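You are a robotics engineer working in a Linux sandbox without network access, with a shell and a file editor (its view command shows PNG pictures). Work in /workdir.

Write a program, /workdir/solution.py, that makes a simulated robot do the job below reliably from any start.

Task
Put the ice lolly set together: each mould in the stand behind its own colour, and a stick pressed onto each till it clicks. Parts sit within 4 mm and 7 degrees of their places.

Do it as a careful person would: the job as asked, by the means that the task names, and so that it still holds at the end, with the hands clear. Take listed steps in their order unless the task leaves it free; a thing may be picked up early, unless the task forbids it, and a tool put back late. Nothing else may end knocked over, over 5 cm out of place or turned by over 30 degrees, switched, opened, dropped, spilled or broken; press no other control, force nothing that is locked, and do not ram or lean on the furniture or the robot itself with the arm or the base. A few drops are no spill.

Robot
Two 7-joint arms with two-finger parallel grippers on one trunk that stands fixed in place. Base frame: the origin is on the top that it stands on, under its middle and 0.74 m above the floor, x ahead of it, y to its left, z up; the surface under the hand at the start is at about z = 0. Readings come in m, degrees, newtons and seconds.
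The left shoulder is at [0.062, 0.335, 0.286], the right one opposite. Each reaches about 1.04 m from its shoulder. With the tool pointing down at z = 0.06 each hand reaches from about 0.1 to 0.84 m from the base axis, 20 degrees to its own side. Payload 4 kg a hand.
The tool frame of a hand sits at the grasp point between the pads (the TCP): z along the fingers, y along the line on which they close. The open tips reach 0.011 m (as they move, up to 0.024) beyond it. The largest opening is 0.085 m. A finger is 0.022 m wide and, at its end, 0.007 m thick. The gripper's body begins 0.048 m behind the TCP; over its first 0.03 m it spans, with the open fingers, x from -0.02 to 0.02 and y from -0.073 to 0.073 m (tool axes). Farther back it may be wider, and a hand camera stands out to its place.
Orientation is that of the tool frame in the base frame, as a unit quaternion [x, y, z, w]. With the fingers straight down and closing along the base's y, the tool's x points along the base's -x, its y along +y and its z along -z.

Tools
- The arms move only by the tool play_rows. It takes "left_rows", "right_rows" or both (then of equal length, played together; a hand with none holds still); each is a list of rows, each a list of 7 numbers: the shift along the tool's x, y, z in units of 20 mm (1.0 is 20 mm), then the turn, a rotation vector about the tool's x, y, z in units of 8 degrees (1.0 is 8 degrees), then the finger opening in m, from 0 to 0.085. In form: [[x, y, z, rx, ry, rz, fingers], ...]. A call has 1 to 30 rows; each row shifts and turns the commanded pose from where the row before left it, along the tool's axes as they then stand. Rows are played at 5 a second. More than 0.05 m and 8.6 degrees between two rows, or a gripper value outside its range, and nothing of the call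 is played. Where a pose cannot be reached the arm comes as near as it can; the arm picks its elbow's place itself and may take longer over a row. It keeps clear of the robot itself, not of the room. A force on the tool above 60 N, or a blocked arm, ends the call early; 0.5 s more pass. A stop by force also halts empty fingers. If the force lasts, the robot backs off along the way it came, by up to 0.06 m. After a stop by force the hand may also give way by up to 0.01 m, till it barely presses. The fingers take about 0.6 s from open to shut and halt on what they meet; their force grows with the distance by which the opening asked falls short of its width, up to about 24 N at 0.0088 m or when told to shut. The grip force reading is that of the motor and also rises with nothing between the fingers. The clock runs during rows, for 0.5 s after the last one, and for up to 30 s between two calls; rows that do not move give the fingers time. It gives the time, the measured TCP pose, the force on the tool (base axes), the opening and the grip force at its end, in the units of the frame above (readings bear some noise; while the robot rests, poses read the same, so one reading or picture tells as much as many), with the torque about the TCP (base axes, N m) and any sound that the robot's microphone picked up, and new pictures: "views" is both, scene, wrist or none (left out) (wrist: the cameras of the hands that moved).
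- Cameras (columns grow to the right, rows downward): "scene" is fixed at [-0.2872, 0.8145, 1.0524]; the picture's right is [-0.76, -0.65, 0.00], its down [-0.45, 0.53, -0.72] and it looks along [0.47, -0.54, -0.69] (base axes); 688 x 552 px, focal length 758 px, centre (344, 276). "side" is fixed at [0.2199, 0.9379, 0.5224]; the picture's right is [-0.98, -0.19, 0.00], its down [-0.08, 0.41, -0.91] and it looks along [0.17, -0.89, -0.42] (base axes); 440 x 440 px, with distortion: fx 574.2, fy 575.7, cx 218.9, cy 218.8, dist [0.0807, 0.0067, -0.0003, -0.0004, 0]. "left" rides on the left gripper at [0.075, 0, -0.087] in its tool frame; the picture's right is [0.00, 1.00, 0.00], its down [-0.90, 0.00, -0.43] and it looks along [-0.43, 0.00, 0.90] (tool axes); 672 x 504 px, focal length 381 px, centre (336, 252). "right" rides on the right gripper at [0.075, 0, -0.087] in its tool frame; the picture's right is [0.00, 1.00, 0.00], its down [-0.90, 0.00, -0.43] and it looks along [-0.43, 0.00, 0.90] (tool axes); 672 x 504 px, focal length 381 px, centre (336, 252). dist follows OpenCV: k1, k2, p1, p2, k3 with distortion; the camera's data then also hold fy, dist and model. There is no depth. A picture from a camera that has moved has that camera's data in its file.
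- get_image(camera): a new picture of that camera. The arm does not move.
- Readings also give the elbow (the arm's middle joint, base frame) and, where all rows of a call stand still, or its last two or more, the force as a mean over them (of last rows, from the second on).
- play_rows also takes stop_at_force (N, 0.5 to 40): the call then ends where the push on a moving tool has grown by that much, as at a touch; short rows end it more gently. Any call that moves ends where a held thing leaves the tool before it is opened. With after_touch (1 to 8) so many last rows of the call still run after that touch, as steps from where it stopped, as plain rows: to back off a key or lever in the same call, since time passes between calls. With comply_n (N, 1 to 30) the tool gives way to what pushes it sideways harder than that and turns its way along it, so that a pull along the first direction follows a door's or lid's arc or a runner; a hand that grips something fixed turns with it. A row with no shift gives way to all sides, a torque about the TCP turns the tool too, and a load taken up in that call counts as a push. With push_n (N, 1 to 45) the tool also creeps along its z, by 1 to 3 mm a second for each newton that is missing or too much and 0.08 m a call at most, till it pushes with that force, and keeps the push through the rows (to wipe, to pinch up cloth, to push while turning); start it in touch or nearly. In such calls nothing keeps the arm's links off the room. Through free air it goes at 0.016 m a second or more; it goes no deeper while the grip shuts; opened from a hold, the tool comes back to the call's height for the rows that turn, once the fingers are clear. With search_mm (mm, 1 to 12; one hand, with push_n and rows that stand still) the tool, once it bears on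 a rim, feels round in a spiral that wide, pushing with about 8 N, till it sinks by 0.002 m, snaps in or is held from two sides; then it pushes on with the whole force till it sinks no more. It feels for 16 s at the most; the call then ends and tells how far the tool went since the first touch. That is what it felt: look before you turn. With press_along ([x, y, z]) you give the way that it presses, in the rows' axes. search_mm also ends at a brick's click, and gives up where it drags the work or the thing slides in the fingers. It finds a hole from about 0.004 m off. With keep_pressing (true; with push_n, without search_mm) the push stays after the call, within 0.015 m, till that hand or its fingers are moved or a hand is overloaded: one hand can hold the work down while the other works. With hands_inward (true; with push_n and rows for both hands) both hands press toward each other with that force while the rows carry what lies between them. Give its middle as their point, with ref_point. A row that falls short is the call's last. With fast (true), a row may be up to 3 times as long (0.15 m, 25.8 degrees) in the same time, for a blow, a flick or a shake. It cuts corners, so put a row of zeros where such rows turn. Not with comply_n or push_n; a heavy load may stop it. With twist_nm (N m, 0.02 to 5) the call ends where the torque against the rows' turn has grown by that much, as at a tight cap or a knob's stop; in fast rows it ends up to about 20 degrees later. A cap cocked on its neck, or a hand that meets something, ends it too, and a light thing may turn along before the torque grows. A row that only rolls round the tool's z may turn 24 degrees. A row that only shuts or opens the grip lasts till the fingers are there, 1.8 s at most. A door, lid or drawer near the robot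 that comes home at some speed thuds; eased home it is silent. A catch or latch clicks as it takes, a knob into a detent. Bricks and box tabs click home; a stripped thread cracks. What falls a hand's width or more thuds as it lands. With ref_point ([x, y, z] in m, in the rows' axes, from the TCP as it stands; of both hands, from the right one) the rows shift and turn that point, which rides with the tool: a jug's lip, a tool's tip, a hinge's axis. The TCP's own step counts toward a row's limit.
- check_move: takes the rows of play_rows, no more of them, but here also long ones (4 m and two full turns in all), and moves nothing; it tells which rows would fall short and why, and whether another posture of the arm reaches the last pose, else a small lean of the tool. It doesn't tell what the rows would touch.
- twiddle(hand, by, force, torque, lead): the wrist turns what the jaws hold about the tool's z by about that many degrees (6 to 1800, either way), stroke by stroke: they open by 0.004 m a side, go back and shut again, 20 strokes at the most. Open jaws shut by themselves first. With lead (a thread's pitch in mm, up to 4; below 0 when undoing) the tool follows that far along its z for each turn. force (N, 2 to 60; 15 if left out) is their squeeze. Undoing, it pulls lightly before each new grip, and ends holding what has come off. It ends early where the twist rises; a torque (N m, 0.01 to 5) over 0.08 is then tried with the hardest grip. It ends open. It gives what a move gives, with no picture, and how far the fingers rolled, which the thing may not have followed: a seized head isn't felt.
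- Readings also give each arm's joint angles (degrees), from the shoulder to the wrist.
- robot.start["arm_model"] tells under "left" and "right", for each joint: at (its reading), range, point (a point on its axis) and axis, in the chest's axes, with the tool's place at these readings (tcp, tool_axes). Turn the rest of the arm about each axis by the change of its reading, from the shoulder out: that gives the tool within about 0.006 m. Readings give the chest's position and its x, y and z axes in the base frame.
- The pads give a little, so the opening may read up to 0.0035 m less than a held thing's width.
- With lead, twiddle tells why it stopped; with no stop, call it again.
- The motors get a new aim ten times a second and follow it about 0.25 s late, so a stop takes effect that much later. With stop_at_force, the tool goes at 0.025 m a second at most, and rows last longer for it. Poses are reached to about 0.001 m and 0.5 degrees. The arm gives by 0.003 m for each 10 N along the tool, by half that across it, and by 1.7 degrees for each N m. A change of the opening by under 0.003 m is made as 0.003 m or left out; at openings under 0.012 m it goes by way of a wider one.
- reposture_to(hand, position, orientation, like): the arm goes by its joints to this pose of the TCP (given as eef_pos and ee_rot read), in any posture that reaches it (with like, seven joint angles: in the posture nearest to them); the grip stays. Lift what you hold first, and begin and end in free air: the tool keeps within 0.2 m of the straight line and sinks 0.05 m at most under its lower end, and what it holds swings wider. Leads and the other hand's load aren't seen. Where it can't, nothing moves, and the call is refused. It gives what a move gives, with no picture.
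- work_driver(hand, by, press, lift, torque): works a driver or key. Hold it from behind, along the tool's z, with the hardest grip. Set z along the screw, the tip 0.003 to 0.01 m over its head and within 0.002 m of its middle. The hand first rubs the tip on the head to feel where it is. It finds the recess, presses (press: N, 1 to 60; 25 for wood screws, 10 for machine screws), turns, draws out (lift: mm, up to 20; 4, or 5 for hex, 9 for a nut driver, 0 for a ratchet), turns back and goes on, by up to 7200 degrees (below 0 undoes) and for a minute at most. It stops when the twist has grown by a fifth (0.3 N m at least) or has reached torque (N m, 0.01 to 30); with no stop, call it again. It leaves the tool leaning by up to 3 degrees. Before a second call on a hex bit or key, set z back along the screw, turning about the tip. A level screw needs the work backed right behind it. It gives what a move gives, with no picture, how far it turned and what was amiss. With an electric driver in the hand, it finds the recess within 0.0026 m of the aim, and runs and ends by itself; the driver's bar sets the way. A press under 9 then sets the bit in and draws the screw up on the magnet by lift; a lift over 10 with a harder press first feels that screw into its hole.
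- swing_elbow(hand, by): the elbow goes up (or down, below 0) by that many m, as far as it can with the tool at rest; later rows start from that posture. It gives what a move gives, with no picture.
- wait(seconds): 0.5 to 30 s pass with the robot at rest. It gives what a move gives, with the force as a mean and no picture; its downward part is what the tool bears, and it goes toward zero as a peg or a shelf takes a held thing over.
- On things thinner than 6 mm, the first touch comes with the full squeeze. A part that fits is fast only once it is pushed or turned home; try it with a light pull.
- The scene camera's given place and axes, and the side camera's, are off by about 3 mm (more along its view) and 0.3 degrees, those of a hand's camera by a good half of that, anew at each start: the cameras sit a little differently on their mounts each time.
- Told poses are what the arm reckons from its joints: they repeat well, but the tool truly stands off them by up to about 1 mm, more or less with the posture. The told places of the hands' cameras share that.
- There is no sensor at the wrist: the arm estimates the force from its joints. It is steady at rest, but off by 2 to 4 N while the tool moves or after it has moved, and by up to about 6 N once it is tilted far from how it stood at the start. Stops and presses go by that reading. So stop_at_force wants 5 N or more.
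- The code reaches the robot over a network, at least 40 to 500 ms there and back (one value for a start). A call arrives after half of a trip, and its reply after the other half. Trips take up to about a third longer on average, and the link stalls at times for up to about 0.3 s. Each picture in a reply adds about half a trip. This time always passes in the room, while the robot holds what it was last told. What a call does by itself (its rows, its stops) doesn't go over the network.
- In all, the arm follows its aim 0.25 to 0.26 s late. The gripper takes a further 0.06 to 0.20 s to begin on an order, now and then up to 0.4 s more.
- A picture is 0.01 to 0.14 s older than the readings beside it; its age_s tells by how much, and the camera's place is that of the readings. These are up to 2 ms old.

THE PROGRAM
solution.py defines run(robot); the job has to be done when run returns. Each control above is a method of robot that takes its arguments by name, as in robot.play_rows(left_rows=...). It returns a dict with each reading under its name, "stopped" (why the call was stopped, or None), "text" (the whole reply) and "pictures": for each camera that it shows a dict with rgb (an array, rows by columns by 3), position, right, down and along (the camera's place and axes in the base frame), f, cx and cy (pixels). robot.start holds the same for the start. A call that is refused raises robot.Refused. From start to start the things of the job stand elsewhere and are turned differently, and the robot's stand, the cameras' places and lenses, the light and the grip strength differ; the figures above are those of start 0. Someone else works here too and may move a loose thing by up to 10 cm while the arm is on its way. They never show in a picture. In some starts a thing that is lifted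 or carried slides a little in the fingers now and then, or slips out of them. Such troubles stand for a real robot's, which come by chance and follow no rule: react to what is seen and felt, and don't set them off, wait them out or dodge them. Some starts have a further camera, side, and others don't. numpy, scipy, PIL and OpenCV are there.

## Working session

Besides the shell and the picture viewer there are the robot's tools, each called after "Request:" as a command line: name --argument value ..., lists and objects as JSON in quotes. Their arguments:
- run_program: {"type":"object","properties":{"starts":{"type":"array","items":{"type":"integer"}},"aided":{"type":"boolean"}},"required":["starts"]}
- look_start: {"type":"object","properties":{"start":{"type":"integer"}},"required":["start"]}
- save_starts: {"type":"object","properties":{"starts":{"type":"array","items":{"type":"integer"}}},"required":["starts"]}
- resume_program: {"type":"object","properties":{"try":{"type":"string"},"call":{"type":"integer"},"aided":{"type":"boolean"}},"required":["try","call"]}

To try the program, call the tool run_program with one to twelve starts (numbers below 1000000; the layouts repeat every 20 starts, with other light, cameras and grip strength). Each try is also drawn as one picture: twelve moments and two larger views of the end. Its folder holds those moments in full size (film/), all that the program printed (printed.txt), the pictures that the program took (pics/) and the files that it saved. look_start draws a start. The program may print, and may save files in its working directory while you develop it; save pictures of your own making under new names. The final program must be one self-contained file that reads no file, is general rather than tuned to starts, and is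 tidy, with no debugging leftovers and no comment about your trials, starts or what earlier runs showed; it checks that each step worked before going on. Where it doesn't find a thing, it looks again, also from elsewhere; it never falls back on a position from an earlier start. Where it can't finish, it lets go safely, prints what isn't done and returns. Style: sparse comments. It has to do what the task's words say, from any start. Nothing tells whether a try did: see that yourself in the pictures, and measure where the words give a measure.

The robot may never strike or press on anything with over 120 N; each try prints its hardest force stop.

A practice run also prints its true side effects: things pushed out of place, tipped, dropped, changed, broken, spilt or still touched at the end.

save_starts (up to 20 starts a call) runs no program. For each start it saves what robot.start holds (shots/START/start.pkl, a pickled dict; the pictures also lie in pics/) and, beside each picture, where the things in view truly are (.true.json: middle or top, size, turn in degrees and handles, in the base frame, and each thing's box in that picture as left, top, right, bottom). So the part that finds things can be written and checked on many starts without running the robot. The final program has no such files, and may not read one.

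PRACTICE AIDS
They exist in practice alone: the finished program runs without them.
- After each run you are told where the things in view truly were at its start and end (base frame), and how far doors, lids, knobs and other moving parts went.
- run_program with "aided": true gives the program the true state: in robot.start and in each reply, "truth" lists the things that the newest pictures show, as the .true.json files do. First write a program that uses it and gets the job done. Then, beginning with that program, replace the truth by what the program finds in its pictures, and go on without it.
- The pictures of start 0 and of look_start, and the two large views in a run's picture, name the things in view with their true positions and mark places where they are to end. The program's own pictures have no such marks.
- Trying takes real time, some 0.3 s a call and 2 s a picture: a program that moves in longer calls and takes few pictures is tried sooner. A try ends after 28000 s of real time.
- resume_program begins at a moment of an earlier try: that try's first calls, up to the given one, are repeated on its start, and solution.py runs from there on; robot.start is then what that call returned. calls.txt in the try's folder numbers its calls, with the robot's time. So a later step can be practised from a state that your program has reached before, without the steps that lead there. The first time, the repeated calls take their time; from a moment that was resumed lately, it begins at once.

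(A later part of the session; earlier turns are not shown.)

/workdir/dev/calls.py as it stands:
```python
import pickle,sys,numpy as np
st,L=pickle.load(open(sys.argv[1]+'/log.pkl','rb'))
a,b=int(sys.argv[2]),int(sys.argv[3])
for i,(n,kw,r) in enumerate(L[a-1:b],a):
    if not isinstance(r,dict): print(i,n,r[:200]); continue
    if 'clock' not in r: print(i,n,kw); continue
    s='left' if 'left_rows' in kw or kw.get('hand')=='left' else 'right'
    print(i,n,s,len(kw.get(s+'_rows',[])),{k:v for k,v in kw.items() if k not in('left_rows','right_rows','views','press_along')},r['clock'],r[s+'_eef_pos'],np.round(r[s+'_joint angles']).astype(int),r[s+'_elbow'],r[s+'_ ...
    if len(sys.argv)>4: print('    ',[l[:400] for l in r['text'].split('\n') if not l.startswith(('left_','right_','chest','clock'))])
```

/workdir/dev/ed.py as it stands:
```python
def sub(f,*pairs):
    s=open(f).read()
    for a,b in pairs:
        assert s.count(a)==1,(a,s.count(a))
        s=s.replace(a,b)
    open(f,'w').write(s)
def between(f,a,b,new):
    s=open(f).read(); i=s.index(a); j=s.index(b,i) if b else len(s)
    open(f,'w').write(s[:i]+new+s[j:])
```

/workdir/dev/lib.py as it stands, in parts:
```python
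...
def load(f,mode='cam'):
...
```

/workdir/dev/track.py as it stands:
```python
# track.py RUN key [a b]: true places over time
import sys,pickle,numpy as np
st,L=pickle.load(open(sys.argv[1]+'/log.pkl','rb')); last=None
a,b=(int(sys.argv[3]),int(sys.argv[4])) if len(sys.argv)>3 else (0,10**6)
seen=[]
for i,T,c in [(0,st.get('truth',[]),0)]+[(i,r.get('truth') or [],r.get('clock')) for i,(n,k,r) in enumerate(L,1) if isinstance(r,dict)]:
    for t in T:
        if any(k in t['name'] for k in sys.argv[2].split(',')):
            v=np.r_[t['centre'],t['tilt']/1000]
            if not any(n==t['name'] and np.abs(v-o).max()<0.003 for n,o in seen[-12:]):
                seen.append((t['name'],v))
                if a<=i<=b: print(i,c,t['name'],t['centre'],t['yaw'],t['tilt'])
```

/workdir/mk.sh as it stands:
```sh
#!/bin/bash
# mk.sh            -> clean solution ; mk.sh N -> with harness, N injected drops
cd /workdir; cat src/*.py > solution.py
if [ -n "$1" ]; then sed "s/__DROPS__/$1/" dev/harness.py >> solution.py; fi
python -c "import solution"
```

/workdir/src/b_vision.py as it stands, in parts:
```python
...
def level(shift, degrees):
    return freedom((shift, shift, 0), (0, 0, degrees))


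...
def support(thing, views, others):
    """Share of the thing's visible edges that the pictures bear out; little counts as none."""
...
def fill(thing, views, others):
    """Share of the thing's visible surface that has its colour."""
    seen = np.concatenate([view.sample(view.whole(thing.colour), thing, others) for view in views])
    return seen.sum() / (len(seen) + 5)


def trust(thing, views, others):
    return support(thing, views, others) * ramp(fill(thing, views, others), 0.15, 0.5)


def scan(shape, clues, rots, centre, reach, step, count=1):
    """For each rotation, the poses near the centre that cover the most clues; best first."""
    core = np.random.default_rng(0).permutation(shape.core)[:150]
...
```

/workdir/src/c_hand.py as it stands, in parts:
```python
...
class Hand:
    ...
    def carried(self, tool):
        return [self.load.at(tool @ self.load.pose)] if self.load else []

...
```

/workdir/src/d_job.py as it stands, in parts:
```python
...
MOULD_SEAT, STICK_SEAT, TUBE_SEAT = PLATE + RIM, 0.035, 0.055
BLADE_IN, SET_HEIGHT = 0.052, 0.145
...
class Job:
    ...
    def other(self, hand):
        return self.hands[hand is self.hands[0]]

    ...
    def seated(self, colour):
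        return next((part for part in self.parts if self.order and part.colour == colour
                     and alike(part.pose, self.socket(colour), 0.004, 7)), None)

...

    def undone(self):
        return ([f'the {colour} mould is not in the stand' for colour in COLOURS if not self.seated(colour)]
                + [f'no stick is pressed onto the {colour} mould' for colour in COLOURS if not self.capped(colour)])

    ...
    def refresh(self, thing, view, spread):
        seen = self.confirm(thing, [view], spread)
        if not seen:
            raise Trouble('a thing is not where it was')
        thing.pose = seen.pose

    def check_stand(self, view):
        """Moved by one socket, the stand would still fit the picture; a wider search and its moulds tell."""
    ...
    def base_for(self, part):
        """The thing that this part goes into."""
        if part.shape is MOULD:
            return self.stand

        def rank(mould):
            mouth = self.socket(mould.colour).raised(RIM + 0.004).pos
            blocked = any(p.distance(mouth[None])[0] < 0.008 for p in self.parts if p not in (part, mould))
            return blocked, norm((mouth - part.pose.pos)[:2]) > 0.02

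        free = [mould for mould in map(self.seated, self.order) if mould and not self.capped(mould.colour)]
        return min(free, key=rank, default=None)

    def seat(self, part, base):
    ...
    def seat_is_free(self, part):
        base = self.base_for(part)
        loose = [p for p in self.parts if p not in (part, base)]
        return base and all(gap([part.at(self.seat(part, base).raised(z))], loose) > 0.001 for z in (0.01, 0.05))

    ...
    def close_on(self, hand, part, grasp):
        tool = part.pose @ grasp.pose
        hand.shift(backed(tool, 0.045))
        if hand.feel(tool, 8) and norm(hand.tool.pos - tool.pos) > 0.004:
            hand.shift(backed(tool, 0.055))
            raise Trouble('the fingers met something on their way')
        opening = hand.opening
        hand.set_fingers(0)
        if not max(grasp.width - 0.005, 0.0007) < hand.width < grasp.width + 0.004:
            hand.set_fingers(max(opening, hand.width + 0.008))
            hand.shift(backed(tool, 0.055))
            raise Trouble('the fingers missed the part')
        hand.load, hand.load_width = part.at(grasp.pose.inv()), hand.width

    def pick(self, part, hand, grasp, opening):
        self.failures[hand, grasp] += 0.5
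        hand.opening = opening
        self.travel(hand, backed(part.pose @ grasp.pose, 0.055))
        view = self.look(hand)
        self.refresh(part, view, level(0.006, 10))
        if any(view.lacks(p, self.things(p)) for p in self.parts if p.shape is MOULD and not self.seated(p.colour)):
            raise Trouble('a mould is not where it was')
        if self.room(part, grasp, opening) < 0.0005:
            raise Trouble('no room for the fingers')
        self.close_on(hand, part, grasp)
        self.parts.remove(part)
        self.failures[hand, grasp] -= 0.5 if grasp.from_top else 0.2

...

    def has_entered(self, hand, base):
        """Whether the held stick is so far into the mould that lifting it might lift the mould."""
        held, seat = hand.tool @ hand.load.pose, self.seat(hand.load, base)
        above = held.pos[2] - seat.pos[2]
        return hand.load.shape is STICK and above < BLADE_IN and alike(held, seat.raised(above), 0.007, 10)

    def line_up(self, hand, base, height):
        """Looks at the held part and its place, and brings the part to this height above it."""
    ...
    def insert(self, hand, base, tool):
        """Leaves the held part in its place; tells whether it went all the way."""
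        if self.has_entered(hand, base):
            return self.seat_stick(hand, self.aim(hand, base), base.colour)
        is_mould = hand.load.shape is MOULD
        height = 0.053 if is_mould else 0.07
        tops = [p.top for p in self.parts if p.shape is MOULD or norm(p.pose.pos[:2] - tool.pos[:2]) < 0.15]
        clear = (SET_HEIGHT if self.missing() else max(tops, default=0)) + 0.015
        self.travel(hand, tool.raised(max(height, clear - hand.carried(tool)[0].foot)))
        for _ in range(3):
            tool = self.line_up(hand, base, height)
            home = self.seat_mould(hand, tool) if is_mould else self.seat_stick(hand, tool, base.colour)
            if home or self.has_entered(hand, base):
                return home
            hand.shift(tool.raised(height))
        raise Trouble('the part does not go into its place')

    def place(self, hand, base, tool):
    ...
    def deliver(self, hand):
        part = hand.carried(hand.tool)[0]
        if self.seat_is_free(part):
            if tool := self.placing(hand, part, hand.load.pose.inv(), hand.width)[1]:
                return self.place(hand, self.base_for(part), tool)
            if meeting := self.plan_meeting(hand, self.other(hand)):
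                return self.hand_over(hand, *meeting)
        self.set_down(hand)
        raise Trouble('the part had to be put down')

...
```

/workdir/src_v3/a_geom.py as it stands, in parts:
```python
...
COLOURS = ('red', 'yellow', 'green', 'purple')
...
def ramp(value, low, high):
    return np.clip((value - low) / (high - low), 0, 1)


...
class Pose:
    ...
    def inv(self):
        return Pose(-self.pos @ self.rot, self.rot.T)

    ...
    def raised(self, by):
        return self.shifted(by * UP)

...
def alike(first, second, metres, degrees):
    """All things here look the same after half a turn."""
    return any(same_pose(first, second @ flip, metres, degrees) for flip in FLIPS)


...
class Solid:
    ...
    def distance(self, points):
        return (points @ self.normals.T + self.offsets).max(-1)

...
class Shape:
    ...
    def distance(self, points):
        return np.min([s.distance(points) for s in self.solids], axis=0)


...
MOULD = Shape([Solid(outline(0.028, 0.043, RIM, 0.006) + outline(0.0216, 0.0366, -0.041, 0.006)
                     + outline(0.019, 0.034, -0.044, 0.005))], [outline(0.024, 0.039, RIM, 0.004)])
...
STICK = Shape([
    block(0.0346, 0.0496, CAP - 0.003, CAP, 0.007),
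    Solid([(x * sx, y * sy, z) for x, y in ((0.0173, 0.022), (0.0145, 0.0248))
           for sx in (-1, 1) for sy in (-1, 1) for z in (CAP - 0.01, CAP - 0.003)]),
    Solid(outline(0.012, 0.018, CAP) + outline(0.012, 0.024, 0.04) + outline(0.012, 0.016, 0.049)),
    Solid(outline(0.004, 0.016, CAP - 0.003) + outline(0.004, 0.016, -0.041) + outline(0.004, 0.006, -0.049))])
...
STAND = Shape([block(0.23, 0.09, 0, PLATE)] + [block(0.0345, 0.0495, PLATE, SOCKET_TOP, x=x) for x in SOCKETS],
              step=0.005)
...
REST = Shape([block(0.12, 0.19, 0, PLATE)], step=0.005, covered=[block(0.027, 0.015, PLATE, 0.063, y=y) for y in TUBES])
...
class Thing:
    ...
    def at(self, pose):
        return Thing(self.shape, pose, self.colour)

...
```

View /workdir/m0.png

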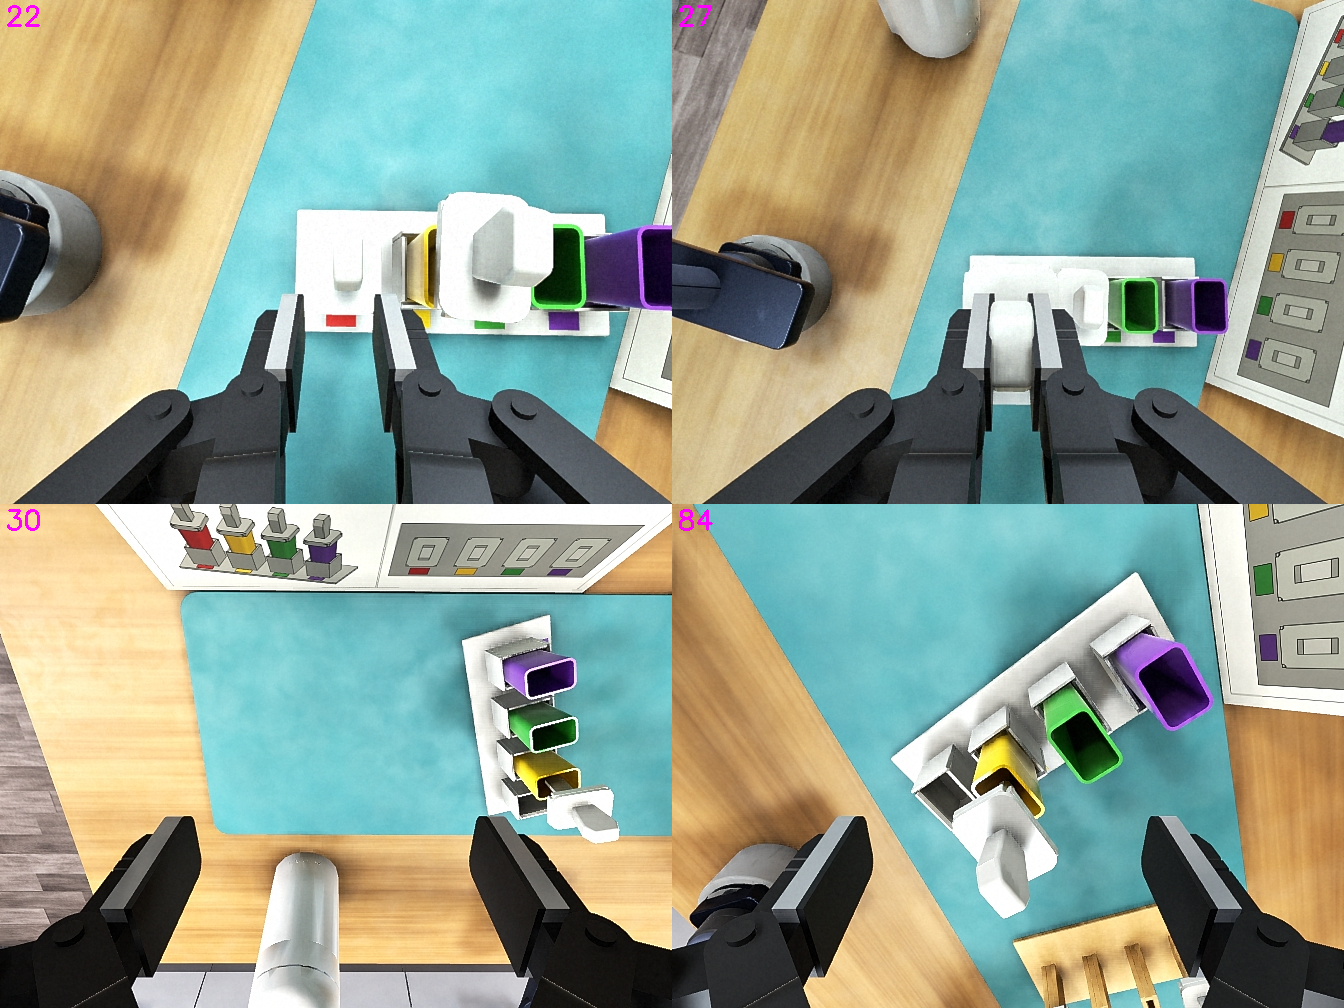

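```bash
cd /workdir && grep -v "^      \|recognise" runs/021_start142/trace.txt | cut -c1-170 | sed -n 48,140p; python dev/track.py runs/021_start142 leaflet | head -20
```

```text
  [261] pick 0.2s w 0.0396 [-10  38 -35 128  50  39  12]
  [261] plan_meeting 0.4s (0.3500,-0.0800,0.2000) yaw 90 tilt 152
1420s [261] hand_over left
  [263] measure_load 0.1s [21.  -0.1 12.1] [0.29, 0.33] err [ 0.3 -0.   1.6] tilt 47
  [265] refresh 0.0s red [0.24] err [ 1.3  9.8 -5.8] tilt 47
  !! [270] close_on Trouble('the fingers missed the part')
  !! [294] route Trouble('the left hand has no clear way')
  !! [295] route Trouble('the left hand has no clear way')
  [297] plan_meeting 0.5s (0.3500,-0.0800,0.2000) yaw 90 tilt 152
1556s [297] hand_over left
  [300] measure_load 0.1s [21.7 -0.1 11.7] [0.3, 0.34] err [-0.1 -0.8  3. ] tilt 47
  !! [302] refresh Trouble('a thing is not where it was')
  !! [327] route Trouble('the left hand has no clear way')
  !! [328] route Trouble('the left hand has no clear way')
  [330] plan_meeting 0.5s (0.3500,-0.0800,0.2000) yaw 90 tilt 153
1722s [330] hand_over left
  [333] measure_load 0.1s [20.9 -0.1 12.3] [0.31, 0.33] err [ 0.7 -0.3  1.4] tilt 47
  !! [335] refresh Trouble('a thing is not where it was')
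  !! [368] route Trouble('the left hand has no clear way')
  !! [369] route Trouble('the left hand has no clear way')
  [371] plan_meeting 0.5s (0.3500,-0.0800,0.2000) yaw 90 tilt 153
1949s [371] hand_over left
  [374] measure_load 0.1s [20.9 -0.1 12.2] [0.32, 0.34] err [ 0.  -0.6  1.6] tilt 47
  !! [376] refresh Trouble('a thing is not where it was')
  !! [403] route Trouble('the left hand has no clear way')
  !! [404] route Trouble('the left hand has no clear way')
  [406] plan_meeting 0.5s (0.3500,-0.0800,0.2000) yaw 90 tilt 152
2139s [406] hand_over left
  [409] measure_load 0.1s [20.9 -0.1 12.3] [0.31, 0.33] err [-0.1  0.3  1.7] tilt 47
  !! [411] refresh Trouble('a thing is not where it was')
  !! [436] route Trouble('the left hand has no clear way')
  !! [437] route Trouble('the left hand has no clear way')
  [439] plan_meeting 0.5s (0.3500,-0.0800,0.2000) yaw 90 tilt 153
2312s [439] hand_over left
  [442] measure_load 0.1s [21.  -0.1 12.2] [0.32, 0.33] err [ 0.4 -0.3  1.6] tilt 47
  !! [444] refresh Trouble('a thing is not where it was')
  !! [469] route Trouble('the left hand has no clear way')
  !! [470] route Trouble('the left hand has no clear way')
  [472] plan_meeting 0.5s (0.3500,-0.0800,0.2000) yaw 90 tilt 153
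2459s [472] hand_over left
  [475] measure_load 0.1s [21.  -0.1 12.2] [0.32, 0.34] err [-0.1 -0.3  1.7] tilt 47
  !! [477] refresh Trouble('a thing is not where it was')
2654s [510] set_down left
  [556] plan_pick 0.3s red True
2866s [556] pick red left w 0.039 cost 2.6 top False lean 6 open 0.061
  [560] refresh 0.0s red [0.74] err [-0.3 -0.4  1.1] tilt 86
  [563] pick 0.2s w 0.0396 [ 32  52 -40  95  49  51 -97]
  [563] plan_meeting 0.7s (0.3500,-0.0800,0.2000) yaw 90 tilt 155
2914s [563] hand_over left
  [565] measure_load 0.1s [11.6 -0.8 16.2] [0.33, 0.53] err [1.5 9.1 0.2] tilt 66
  !! [567] refresh Trouble('a thing is not where it was')
  !! [592] route Trouble('the left hand has no clear way')
  !! [593] route Trouble('the left hand has no clear way')
  !! [595] route Trouble('the left hand has no clear way')
  !! [596] route Trouble('the left hand has no clear way')
  [596] plan_meeting 0.8s (0.3500,-0.0800,0.2000) yaw 87 tilt 150
3069s [596] hand_over left
  [598] measure_load 0.1s [11.4 -0.8 16.9] [0.52, 0.56] err [ 0.9  9.6 -1.2] tilt 60
  !! [600] refresh Trouble('a thing is not where it was')
  !! [624] route Trouble('the left hand has no clear way')
  !! [625] route Trouble('the left hand has no clear way')
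  [629] plan_meeting 0.7s (0.3500,-0.0800,0.2000) yaw 87 tilt 150
3217s [629] hand_over left
  [632] measure_load 0.1s [11.  -0.7 17.1] [0.45, 0.55] err [ 0.   9.1 -1.8] tilt 60
  !! [634] refresh Trouble('a thing is not where it was')
  [663] plan_meeting 0.8s (0.3500,-0.0800,0.2000) yaw 87 tilt 150
3395s [663] hand_over left
  [666] measure_load 0.1s [11.2 -0.8 17.1] [0.44, 0.55] err [ 0.8  8.8 -2.5] tilt 60
  !! [668] refresh Trouble('a thing is not where it was')
  [696] plan_meeting 0.7s (0.3500,-0.0800,0.2000) yaw 87 tilt 150
3567s [696] hand_over left
  [699] measure_load 0.1s [11.5 -0.8 17.2] [0.44, 0.55] err [ 0.5  8.5 -2.2] tilt 60
  !! [701] refresh Trouble('a thing is not where it was')
  [729] plan_meeting 0.8s (0.3500,-0.0800,0.2000) yaw 87 tilt 150
3739s [729] hand_over left
  [732] measure_load 0.1s [11.4 -0.8 17.4] [0.44, 0.54] err [ 1.1  8.9 -2.3] tilt 60
  !! [734] refresh Trouble('a thing is not where it was')
3786s [735] set_down left
END ['the red mould is not in the stand', 'no stick is pressed onto the red mould', 'no stick is pressed onto the yellow mould', 'no stick is pressed onto the green mould
0 0 lolly set leaflet [0.538, 0.25, 0.133] -90.0 0
594 3065.7 lolly set leaflet [0.542, 0.252, 0.133] -91.0 0
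626 3211.9 lolly set leaflet [0.556, 0.253, 0.133] -93.0 0
```

```bash
cd /workdir && python dev/calls.py runs/021_start142 566 597 | cut -c1-250
```

```text
566 play_rows right 30 {} 2927.7 [0.3461, -0.1876, 0.2262] [-50  33 -30 132 -54  60 -20] [0.201, -0.5061, 0.6411] [-1.5, -2.9, 1.0] 0.0651 
567 get_image {'camera': 'right'}
568 play_rows right 4 {} 2929.4 [0.3446, -0.2246, 0.2434] [-54  30 -28 128 -48  68 -24] [0.179, -0.5042, 0.6502] [-1.2, -0.9, 0.7] 0.0651 
569 play_rows left 24 {} 2934.8 [0.3811, 0.2887, 0.3401] [-60  25 -95  97  25  86 -38] [0.1369, 0.4869, 0.669] [0.8, -0.7, 1.4] 0.0396 
570 get_image {'camera': 'left'}
571 play_rows right 26 {} 2940.8 [0.3802, -0.251, 0.3398] [-30   6 -47  96   4  80 -18] [0.0882, -0.354, 0.705] [-0.9, 1.4, -0.6] 0.0851 
572 get_image {'camera': 'right'}
573 play_rows right 12 {} 2944.0 [0.3382, -0.4591, 0.349] [-50   0 -24  99   0  81  25] [0.054, -0.3321, 0.707] [0.0, 2.3, -0.8] 0.0851 
574 play_rows left 11 {} 2946.8 [0.3399, 0.4604, 0.3507] [ -89   37 -110   97   35   96  -21] [0.0508, 0.5771, 0.627] [0.3, -2.8, 0.8] 0.0396 
575 reposture_to left 0 {'hand': 'left', 'position': [0.34, 0.46, 0.35], 'like': [-25, 0, 0, 100, 0, 80, 25], 'orientation': [1.0, -6.123233995736766e-17, 0.0, 0.0]} 2953.0 [0.3397, 0.46, 0.35] [-57   0 -32  98   0  81  25] [0.055, 0.3341, 0.7071] [0
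576 play_rows right 21 {} 2957.8 [0.3629, 0.0702, 0.342] [ 28  34 -49  64  25  92 -71] [0.2659, -0.23, 0.6391] [-0.8, -1.0, 1.3] 0.0851 
577 get_image {'camera': 'right'}
578 play_rows right 21 {} 2962.9 [0.3396, -0.4593, 0.35] [-49   0 -24  98   0  82  25] [0.056, -0.3339, 0.7071] [-0.6, 1.6, -0.5] 0.0851 
579 play_rows right 17 {} 2966.9 [0.3598, -0.0406, 0.3396] [  7  22 -54  82  18  85 -61] [0.2162, -0.3179, 0.6771] [-0.3, 1.3, 1.7] 0.0851 
580 get_image {'camera': 'right'}
581 play_rows right 17 {} 2988.8 [0.3415, -0.4606, 0.3503] [-50   1 -24  98   0  82  25] [0.057, -0.3361, 0.7073] [-0.1, 1.7, 0.8] 0.0851 
582 play_rows right 30 {} 2995.4 [0.2299, 0.0667, 0.2557] [ 26  35 -68  91  33  77  92] [0.2762, -0.2361, 0.6349] [0.7, 1.0, 1.4] 0.0851 
583 play_rows right 3 {} 2996.6 [0.2298, 0.0666, 0.209] [ 27  38 -66  96  37  70  88] [0.2919, -0.2239, 0.621] [1.0, 0.3, 1.3] 0.0851 
584 get_image {'camera': 'right'}
585 play_rows right 30 {} 3003.4 [0.3407, -0.4611, 0.3512] [-54   1 -29  98   1  82  24] [0.057, -0.3372, 0.7071] [-2.5, 2.3, -0.8] 0.0851 
586 play_rows right 3 {} 3004.6 [0.3402, -0.4593, 0.3511] [-54   1 -30  98   1  82  24] [0.0561, -0.3359, 0.707] [-1.4, 1.6, -0.9] 0.0851 
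587 play_rows right 25 {} 3010.6 [0.3008, 0.0387, 0.2107] [  24   32  -51   95   27   66 -132] [0.264, -0.2477, 0.6451] [-0.8, -0.2, 1.3] 0.0851 
588 get_image {'camera': 'right'}
589 play_rows right 25 {} 3016.7 [0.3413, -0.46, 0.3505] [-45   0 -20  98   0  81  25] [0.057, -0.3351, 0.707] [0.7, 0.9, 0.4] 0.0851 
590 play_rows right 27 {} 3022.7 [0.2879, 0.1169, 0.2113] [ 33  42 -55  82  35  74 -21] [0.2972, -0.1868, 0.6031] [-0.6, 0.8, 1.7] 0.0851 
591 get_image {'camera': 'right'}
592 play_rows right 27 {} 3058.5 [0.3397, -0.4604, 0.3496] [-48   0 -23  99   0  81  25] [0.0539, -0.3329, 0.7069] [0.5, 1.5, 0.5] 0.0851 
593 play_rows left 17 {} 3062.7 [0.3605, 0.1595, 0.2517] [-17  16 -58 106  15  65 -46] [0.1661, 0.3709, 0.6911] [0.5, 0.3, 1.7] 0.0392 
594 play_rows left 11 {} 3065.7 [0.4688, 0.3306, 0.25] [-36  25 -51  96  20  69 -20] [0.1939, 0.438, 0.6701] [-0.6, -0.1, 1.1] 0.0392 
595 get_image {'camera': 'left'}
596 play_rows left 11 {} 3069.0 [0.36, 0.1597, 0.2496] [-16  16 -56 107  15  65 -45] [0.166, 0.3688, 0.6909] [-0.8, 0.1, 0.2] 0.0392 
597 play_rows left 20 {} 3103.6 [0.3505, -0.0791, 0.1997] [ -4  42 -72 109  43  34   2] [0.337, 0.3599, 0.602] [1.4, -0.4, 2.4] 0.0392 
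```

```bash
cd /workdir && rm -rf src_v4 && cp -r src src_v4 && cat > /tmp/e1.py <<'EOF'
exec(open('dev/ed.py').read())
sub('src/b_vision.py',
("""def trust(thing, views, others):
    return support(thing, views, others) * ramp(fill(thing, views, others), 0.15, 0.5)
""",
"""def trust(thing, views, others):
    core, solid = thing.pose(thing.shape.core), [t for t in others if t.shape not in (MOULD, STICK, STAND, REST)]
    if any(np.mean(other.distance(core) < -0.003) > 0.25 for other in solid):
        return 0.0
    return support(thing, views, others) * ramp(fill(thing, views, others), 0.15, 0.5)
"""))
sub('src/d_job.py',
("""    def undone(self):
""",
"""    def host(self, part):
        \"\"\"The mould that this stick is so far into that lifting it might lift the mould.\"\"\"
        for mould in filter(None, map(self.seated, COLOURS)) if part.shape is STICK else ():
            above = part.pose.pos[2] - mould.pose.pos[2]
            if above < STICK_SEAT + BLADE_IN and alike(part.pose, mould.pose.raised(above), 0.007, 10):
                return mould
        return None

    def undone(self):
"""),
("""        thing.pose = seen.pose

""",
"""        riders = [p for p in self.parts if thing is self.stand and (self.host(p) or p is self.seated(p.colour))]
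        change = seen.pose @ thing.pose.inv()
        for moved in (thing, *riders):
            moved.pose = change @ moved.pose

"""),
("""        return min(free, key=rank, default=None)
""",
"""        return self.host(part) or min(free, key=rank, default=None)
"""),
("""        hand.load, hand.load_width = part.at(grasp.pose.inv()), hand.width
""",
"""        hand.load, hand.load_width, self.failures[hand] = part.at(grasp.pose.inv()), hand.width, 0
"""),
("""        self.refresh(part, view, level(0.006, 10))
""",
"""        if self.host(part):  # white on white from above, so the stand tells its place
            self.refresh(self.stand, view, level(0.005, 4))
        else:
            self.refresh(part, view, level(0.006, 10))
"""),
("""    def has_entered(self, hand, base):
        \"\"\"Whether the held stick is so far into the mould that lifting it might lift the mould.\"\"\"
        held, seat = hand.tool @ hand.load.pose, self.seat(hand.load, base)
        above = held.pos[2] - seat.pos[2]
        return hand.load.shape is STICK and above < BLADE_IN and alike(held, seat.raised(above), 0.007, 10)

""", ""),
("""        if self.has_entered(hand, base):
            return self.seat_stick""", """        if self.host(*hand.carried(hand.tool)):
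            return self.seat_stick"""),
("""            if home or self.has_entered(hand, base):""", """            if home or self.host(*hand.carried(hand.tool)):"""),
("""        part = hand.carried(hand.tool)[0]
        if self.seat_is_free(part):
""",
"""        part = hand.carried(hand.tool)[0]
        self.failures[hand] += 1
        if mould := self.host(part):
            return self.place(hand, mould, hand.tool)
        if self.failures[hand] <= 3 and self.seat_is_free(part):
"""))
EOF
python /tmp/e1.py && ./mk.sh 0 && diff -r src src_v4 | grep -c '^[<>]'; awk 'length>120' src/*.py
```

```text
40
```

Request:
resume_program --try "runs/018_start142" --call 153 --aided true

```text
start 142: the program ran to its end; ended at 445 s after 22 calls; force stops 0; side effects: none; picture: runs/022_start142/film.png
truly, at the start (base frame, m): lolly stand middle [0.305, 0.083, 0.031], turned 17.0 degrees; red lolly mould middle [0.345, 0.36, 0.052], turned -90.0 degrees; yellow lolly mould middle [0.253, 0.243, 0.052], turned -24.0 degrees; green lolly mould middle [0.23, 0.35, 0.052], turned -90.0 degrees; purple lolly mould middle [0.35, 0.26, 0.052], turned -90.0 degrees; lolly stick middle [0.22, -0.21, 0.063], turned 0.0 degrees; lolly stick middle [0.267, -0.21, 0.063], turned 0.0 degrees; lolly stick middle [0.313, -0.21, 0.063], turned 0.0 degrees; lolly stick middle [0.36, -0.21, 0.063], turned 0.0 degrees; lolly set leaflet middle [0.538, 0.25, 0.133], turned -90.0 degrees; stick rest middle [0.29, -0.21, 0.039], turned -90.0 degrees; teal prep board middle [0.29, 0.05, 0.004], turned -90.0 degrees
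truly, at the end (base frame, m): lolly stand middle [0.305, 0.083, 0.031], turned 18.0 degrees; red lolly mould middle [0.228, 0.059, 0.057], turned -162.0 degrees; yellow lolly mould middle [0.279, 0.074, 0.057], turned 18.0 degrees; green lolly mould middle [0.33, 0.092, 0.057], turned -162.0 degrees; purple lolly mould middle [0.382, 0.108, 0.057], turned -162.0 degrees; lolly stick middle [0.22, -0.21, 0.063], turned 0.0 degrees; lolly stick middle [0.279, 0.076, 0.133], turned 14.0 degrees; lolly stick middle [0.228, 0.059, 0.092], turned 18.0 degrees; lolly stick middle [0.36, -0.21, 0.063], turned 0.0 degrees; teal prep board middle [0.29, 0.05, 0.004], turned -90.0 degrees; stick rest middle [0.29, -0.21, 0.039], turned -90.0 degrees; lolly set leaflet middle [0.538, 0.25, 0.133], turned -90.0 degrees
CRASH  <genexpr>
    and alike(part.pose, self.socket(colour), 0.004, 7)), None)
                         ~~~~~~~~~~~^^^^^^^^
  File "solution.py", line 833, in socket
    return self.sockets()[self.order.index(colour)]
                          ~~~~~~~~~~~~~~~~^^^^^^^^
ValueError: 'white' is not in list
```

```bash
cd /workdir && python - <<'EOF'
exec(open('dev/ed.py').read())
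sub('src/d_job.py',("(self.host(p) or p is self.seated(p.colour))","(self.host(p) or p in map(self.seated, COLOURS))"))
EOF
./mk.sh 0; awk 'length>120' src/*.py
```

```text
(no output)
```

Request:
resume_program --try "runs/018_start142" --call 153 --aided true

```text
start 142: the program ran to its end; ended at 691 s after 118 calls; force stops 0; side effects: none; picture: runs/023_start142/film.png
truly, at the start (base frame, m): lolly stand middle [0.305, 0.083, 0.031], turned 17.0 degrees; red lolly mould middle [0.345, 0.36, 0.052], turned -90.0 degrees; yellow lolly mould middle [0.253, 0.243, 0.052], turned -24.0 degrees; green lolly mould middle [0.23, 0.35, 0.052], turned -90.0 degrees; purple lolly mould middle [0.35, 0.26, 0.052], turned -90.0 degrees; lolly stick middle [0.22, -0.21, 0.063], turned 0.0 degrees; lolly stick middle [0.267, -0.21, 0.063], turned 0.0 degrees; lolly stick middle [0.313, -0.21, 0.063], turned 0.0 degrees; lolly stick middle [0.36, -0.21, 0.063], turned 0.0 degrees; lolly set leaflet middle [0.538, 0.25, 0.133], turned -90.0 degrees; stick rest middle [0.29, -0.21, 0.039], turned -90.0 degrees; teal prep board middle [0.29, 0.05, 0.004], turned -90.0 degrees
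truly, at the end (base frame, m): lolly stand middle [0.306, 0.083, 0.031], turned 18.0 degrees; red lolly mould middle [0.229, 0.059, 0.057], turned -162.0 degrees; yellow lolly mould middle [0.28, 0.075, 0.057], turned 17.0 degrees; green lolly mould middle [0.331, 0.092, 0.057], turned -162.0 degrees; purple lolly mould middle [0.383, 0.108, 0.057], turned -162.0 degrees; lolly stick middle [0.383, 0.108, 0.092], turned 17.0 degrees; lolly stick middle [0.28, 0.075, 0.092], turned 17.0 degrees; lolly stick middle [0.229, 0.059, 0.092], turned 18.0 degrees; lolly stick middle [0.331, 0.092, 0.092], turned 18.0 degrees; lolly set leaflet middle [0.538, 0.25, 0.133], turned -90.0 degrees; stick rest middle [0.29, -0.21, 0.039], turned -90.0 degrees
Looking again: the part is not seen in its place.
The set is put together.
```

```bash
cd /workdir; cut -c1-190 runs/023_start142/trace.txt | head -70
```

```text
  [10] recognise 4.2s views 4 spots 1 order rygp [0.35, 0.35, 0.61, 0.61, 0.53, 0.02, 0.0, 0.53, 0.39, 0.12, 0.03, 0.06, 0.38, 0.55, 0.54, 0.0, 0.47, 0.47] parts 8
  [18] recognise 7.5s views 7 spots 1 order rygp [0.34, 0.44, 0.5, 0.52, 0.5, 0.02, 0.0, 0.53, 0.4, 0.1, 0.05, 0.03, 0.47, 0.47, 0.47] parts 8
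  [18] plan_pick 0.4s white True
420s [18] pick white right w 0.012 cost 0.3 top True lean 30 open 0.023
  [22] refresh 0.0s white [0.67] err [ 0.2 -0.3  0. ] tilt 0 dyaw -0.5
  [25] pick 0.2s w 0.0118 [ 22  27 -33 126 -36  18  90]
450s [25] place white right
  [28] seat_stick 0.0s True dz [2.6 2.9 0.2] 
  [32] place 0.1s [0.28] err [-0.6 -0.9 -0. ] tilt 0 dyaw -0.5 [ 20  19 -34 121 -31  31  83]
  [32] plan_pick 0.2s white True
474s [32] pick white right w 0.012 cost 0.3 top True lean 30 open 0.023
  [34] refresh 0.0s white [0.63] err [ 0.8 -0.1  0. ] tilt 0 dyaw -0.4
  [37] pick 0.1s w 0.0118 [ 21  27 -35 126 -33  17  88]
482s [37] place white right
  [40] seat_stick 0.0s True dz [ 2.1  2.1 -0.6] 
  !! [44] place Trouble('the part is not seen in its place')
  [54] recognise 4.4s views 4 spots 1 order rygp [0.21, 0.37, 0.46, 0.58, 0.61, 0.47, 0.02, 0.0, 0.53, 0.39, 0.12, 0.04, 0.05, 0.49, 0.49, 0.49] parts 8
  [62] recognise 7.0s views 7 spots 1 order rygp [0.36, 0.48, 0.5, 0.52, 0.48, 0.01, 0.0, 0.53, 0.41, 0.1, 0.05, 0.02, 0.47, 0.47, 0.47] parts 8
  [62] plan_pick 0.0s white True
556s [62] pick white left w 0.012 cost 0.0 top True lean 2 open 0.034
  [64] refresh 0.0s white [0.6] err [-0.1  0.3  0. ] tilt 0 dyaw -0.4
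  [67] pick 0.2s w 0.0118 [ 48  16  -1 116   0  50  25]
574s [67] place white left
   [69] play_rows stopped in row 5 (left hand): it sank and bears again, or is held from {'heard': 'snap'}
  [69] seat_stick 0.0s True dz [ 1.1 -1.1  0.2] snap
  [72] place 0.1s [0.46] err [-1.   1.1 -0. ] tilt 0 dyaw 0.6 [ 50  13   1 116   0  52  24]
  [72] plan_pick 0.0s white True
583s [72] pick white right w 0.012 cost 0.0 top True lean 0 open 0.034
  [74] refresh 0.0s white [0.54] err [-0.1  0.2  1.8] tilt 0 dyaw 0.3
  [77] pick 0.1s w 0.0118 [  8  22 -17 126  12  33  57]
595s [77] place white right
  [80] measure_load 0.1s [-0.4 -0.2 39.3] [0.46, 0.51] err [-0.4  0.2  1.4] tilt 0 dyaw -0.8
  [80] refresh 0.0s green [0.66] err [ 0.4 -0.2 -0. ] tilt 0 dyaw -0.8
  [83] measure_load 0.1s [-0.3 -0.2 39.4] [0.43, 0.47] err [-0.5  0.6  0.4] tilt 0 dyaw -0.8
  [83] refresh 0.0s green [0.64] err [ 0.4 -0.5 -0. ] tilt 0 dyaw -0.2
   [86] play_rows stopped in row 5 (right hand): it sank and bears again, or is held fro {'heard': 'snap'}
  [86] seat_stick 0.0s True dz [1.2 1.2 0.9] snap
  [89] place 0.6s [0.49] err [-0.6 -0.5 -0. ] tilt 0 dyaw -0.2 [ 40  35 -29  84  18  66  36]
  [89] plan_pick 0.0s white True
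621s [89] pick white left w 0.012 cost 0.0 top True lean 0 open 0.034
  [94] refresh 0.0s white [0.54] err [-0.7 -0.8  2. ] tilt 0 dyaw 0.6
  [97] pick 0.2s w 0.0118 [ 67  46 -13  77  11  58   8]
642s [97] place white left
  [99] measure_load 0.1s [ 0.3 -0.  40.8] [0.46, 0.47] err [ 0.  -0.9  1.4] tilt 0 dyaw -0.3
  [99] refresh 0.0s purple [0.61] err [-0.1 -0.5 -0. ] tilt 0 dyaw -0.4
  [102] measure_load 0.1s [ 0.2 -0.  40.8] [0.47, 0.48] err [-0.  -0.7  0.9] tilt 0 dyaw -0.3
  [102] refresh 0.0s purple [0.63] err [ 0.1 -0.4 -0. ] tilt 0 dyaw -0.4
   [105] play_rows stopped in row 5 (left hand): it sank and bears again, or is held from {'heard': 'snap'}
  [105] seat_stick 0.0s True dz [ 1.4 -1.4  0.9] snap
  [108] place 0.6s [0.49] err [ 0.1  0.6 -0. ] tilt 0 dyaw 0.6 [ 29  19  -7 106   2  55  36]
  [117] recognise 2.4s views 4 spots 0 order rygp [0.36, 0.45, 0.65, 0.65, 0.05, 0.03, 0.01, 0.0, 0.47, 0.48, 0.53, 0.48] parts 8
END [] 690.9 cpu 31
```

```bash
cd /workdir && ./mk.sh && cp solution.py /workdir/dev/clean_a.py && grep -n "truth\|pickle\|open(" solution.py; wc -l solution.py
```

```text
1374 solution.py
```

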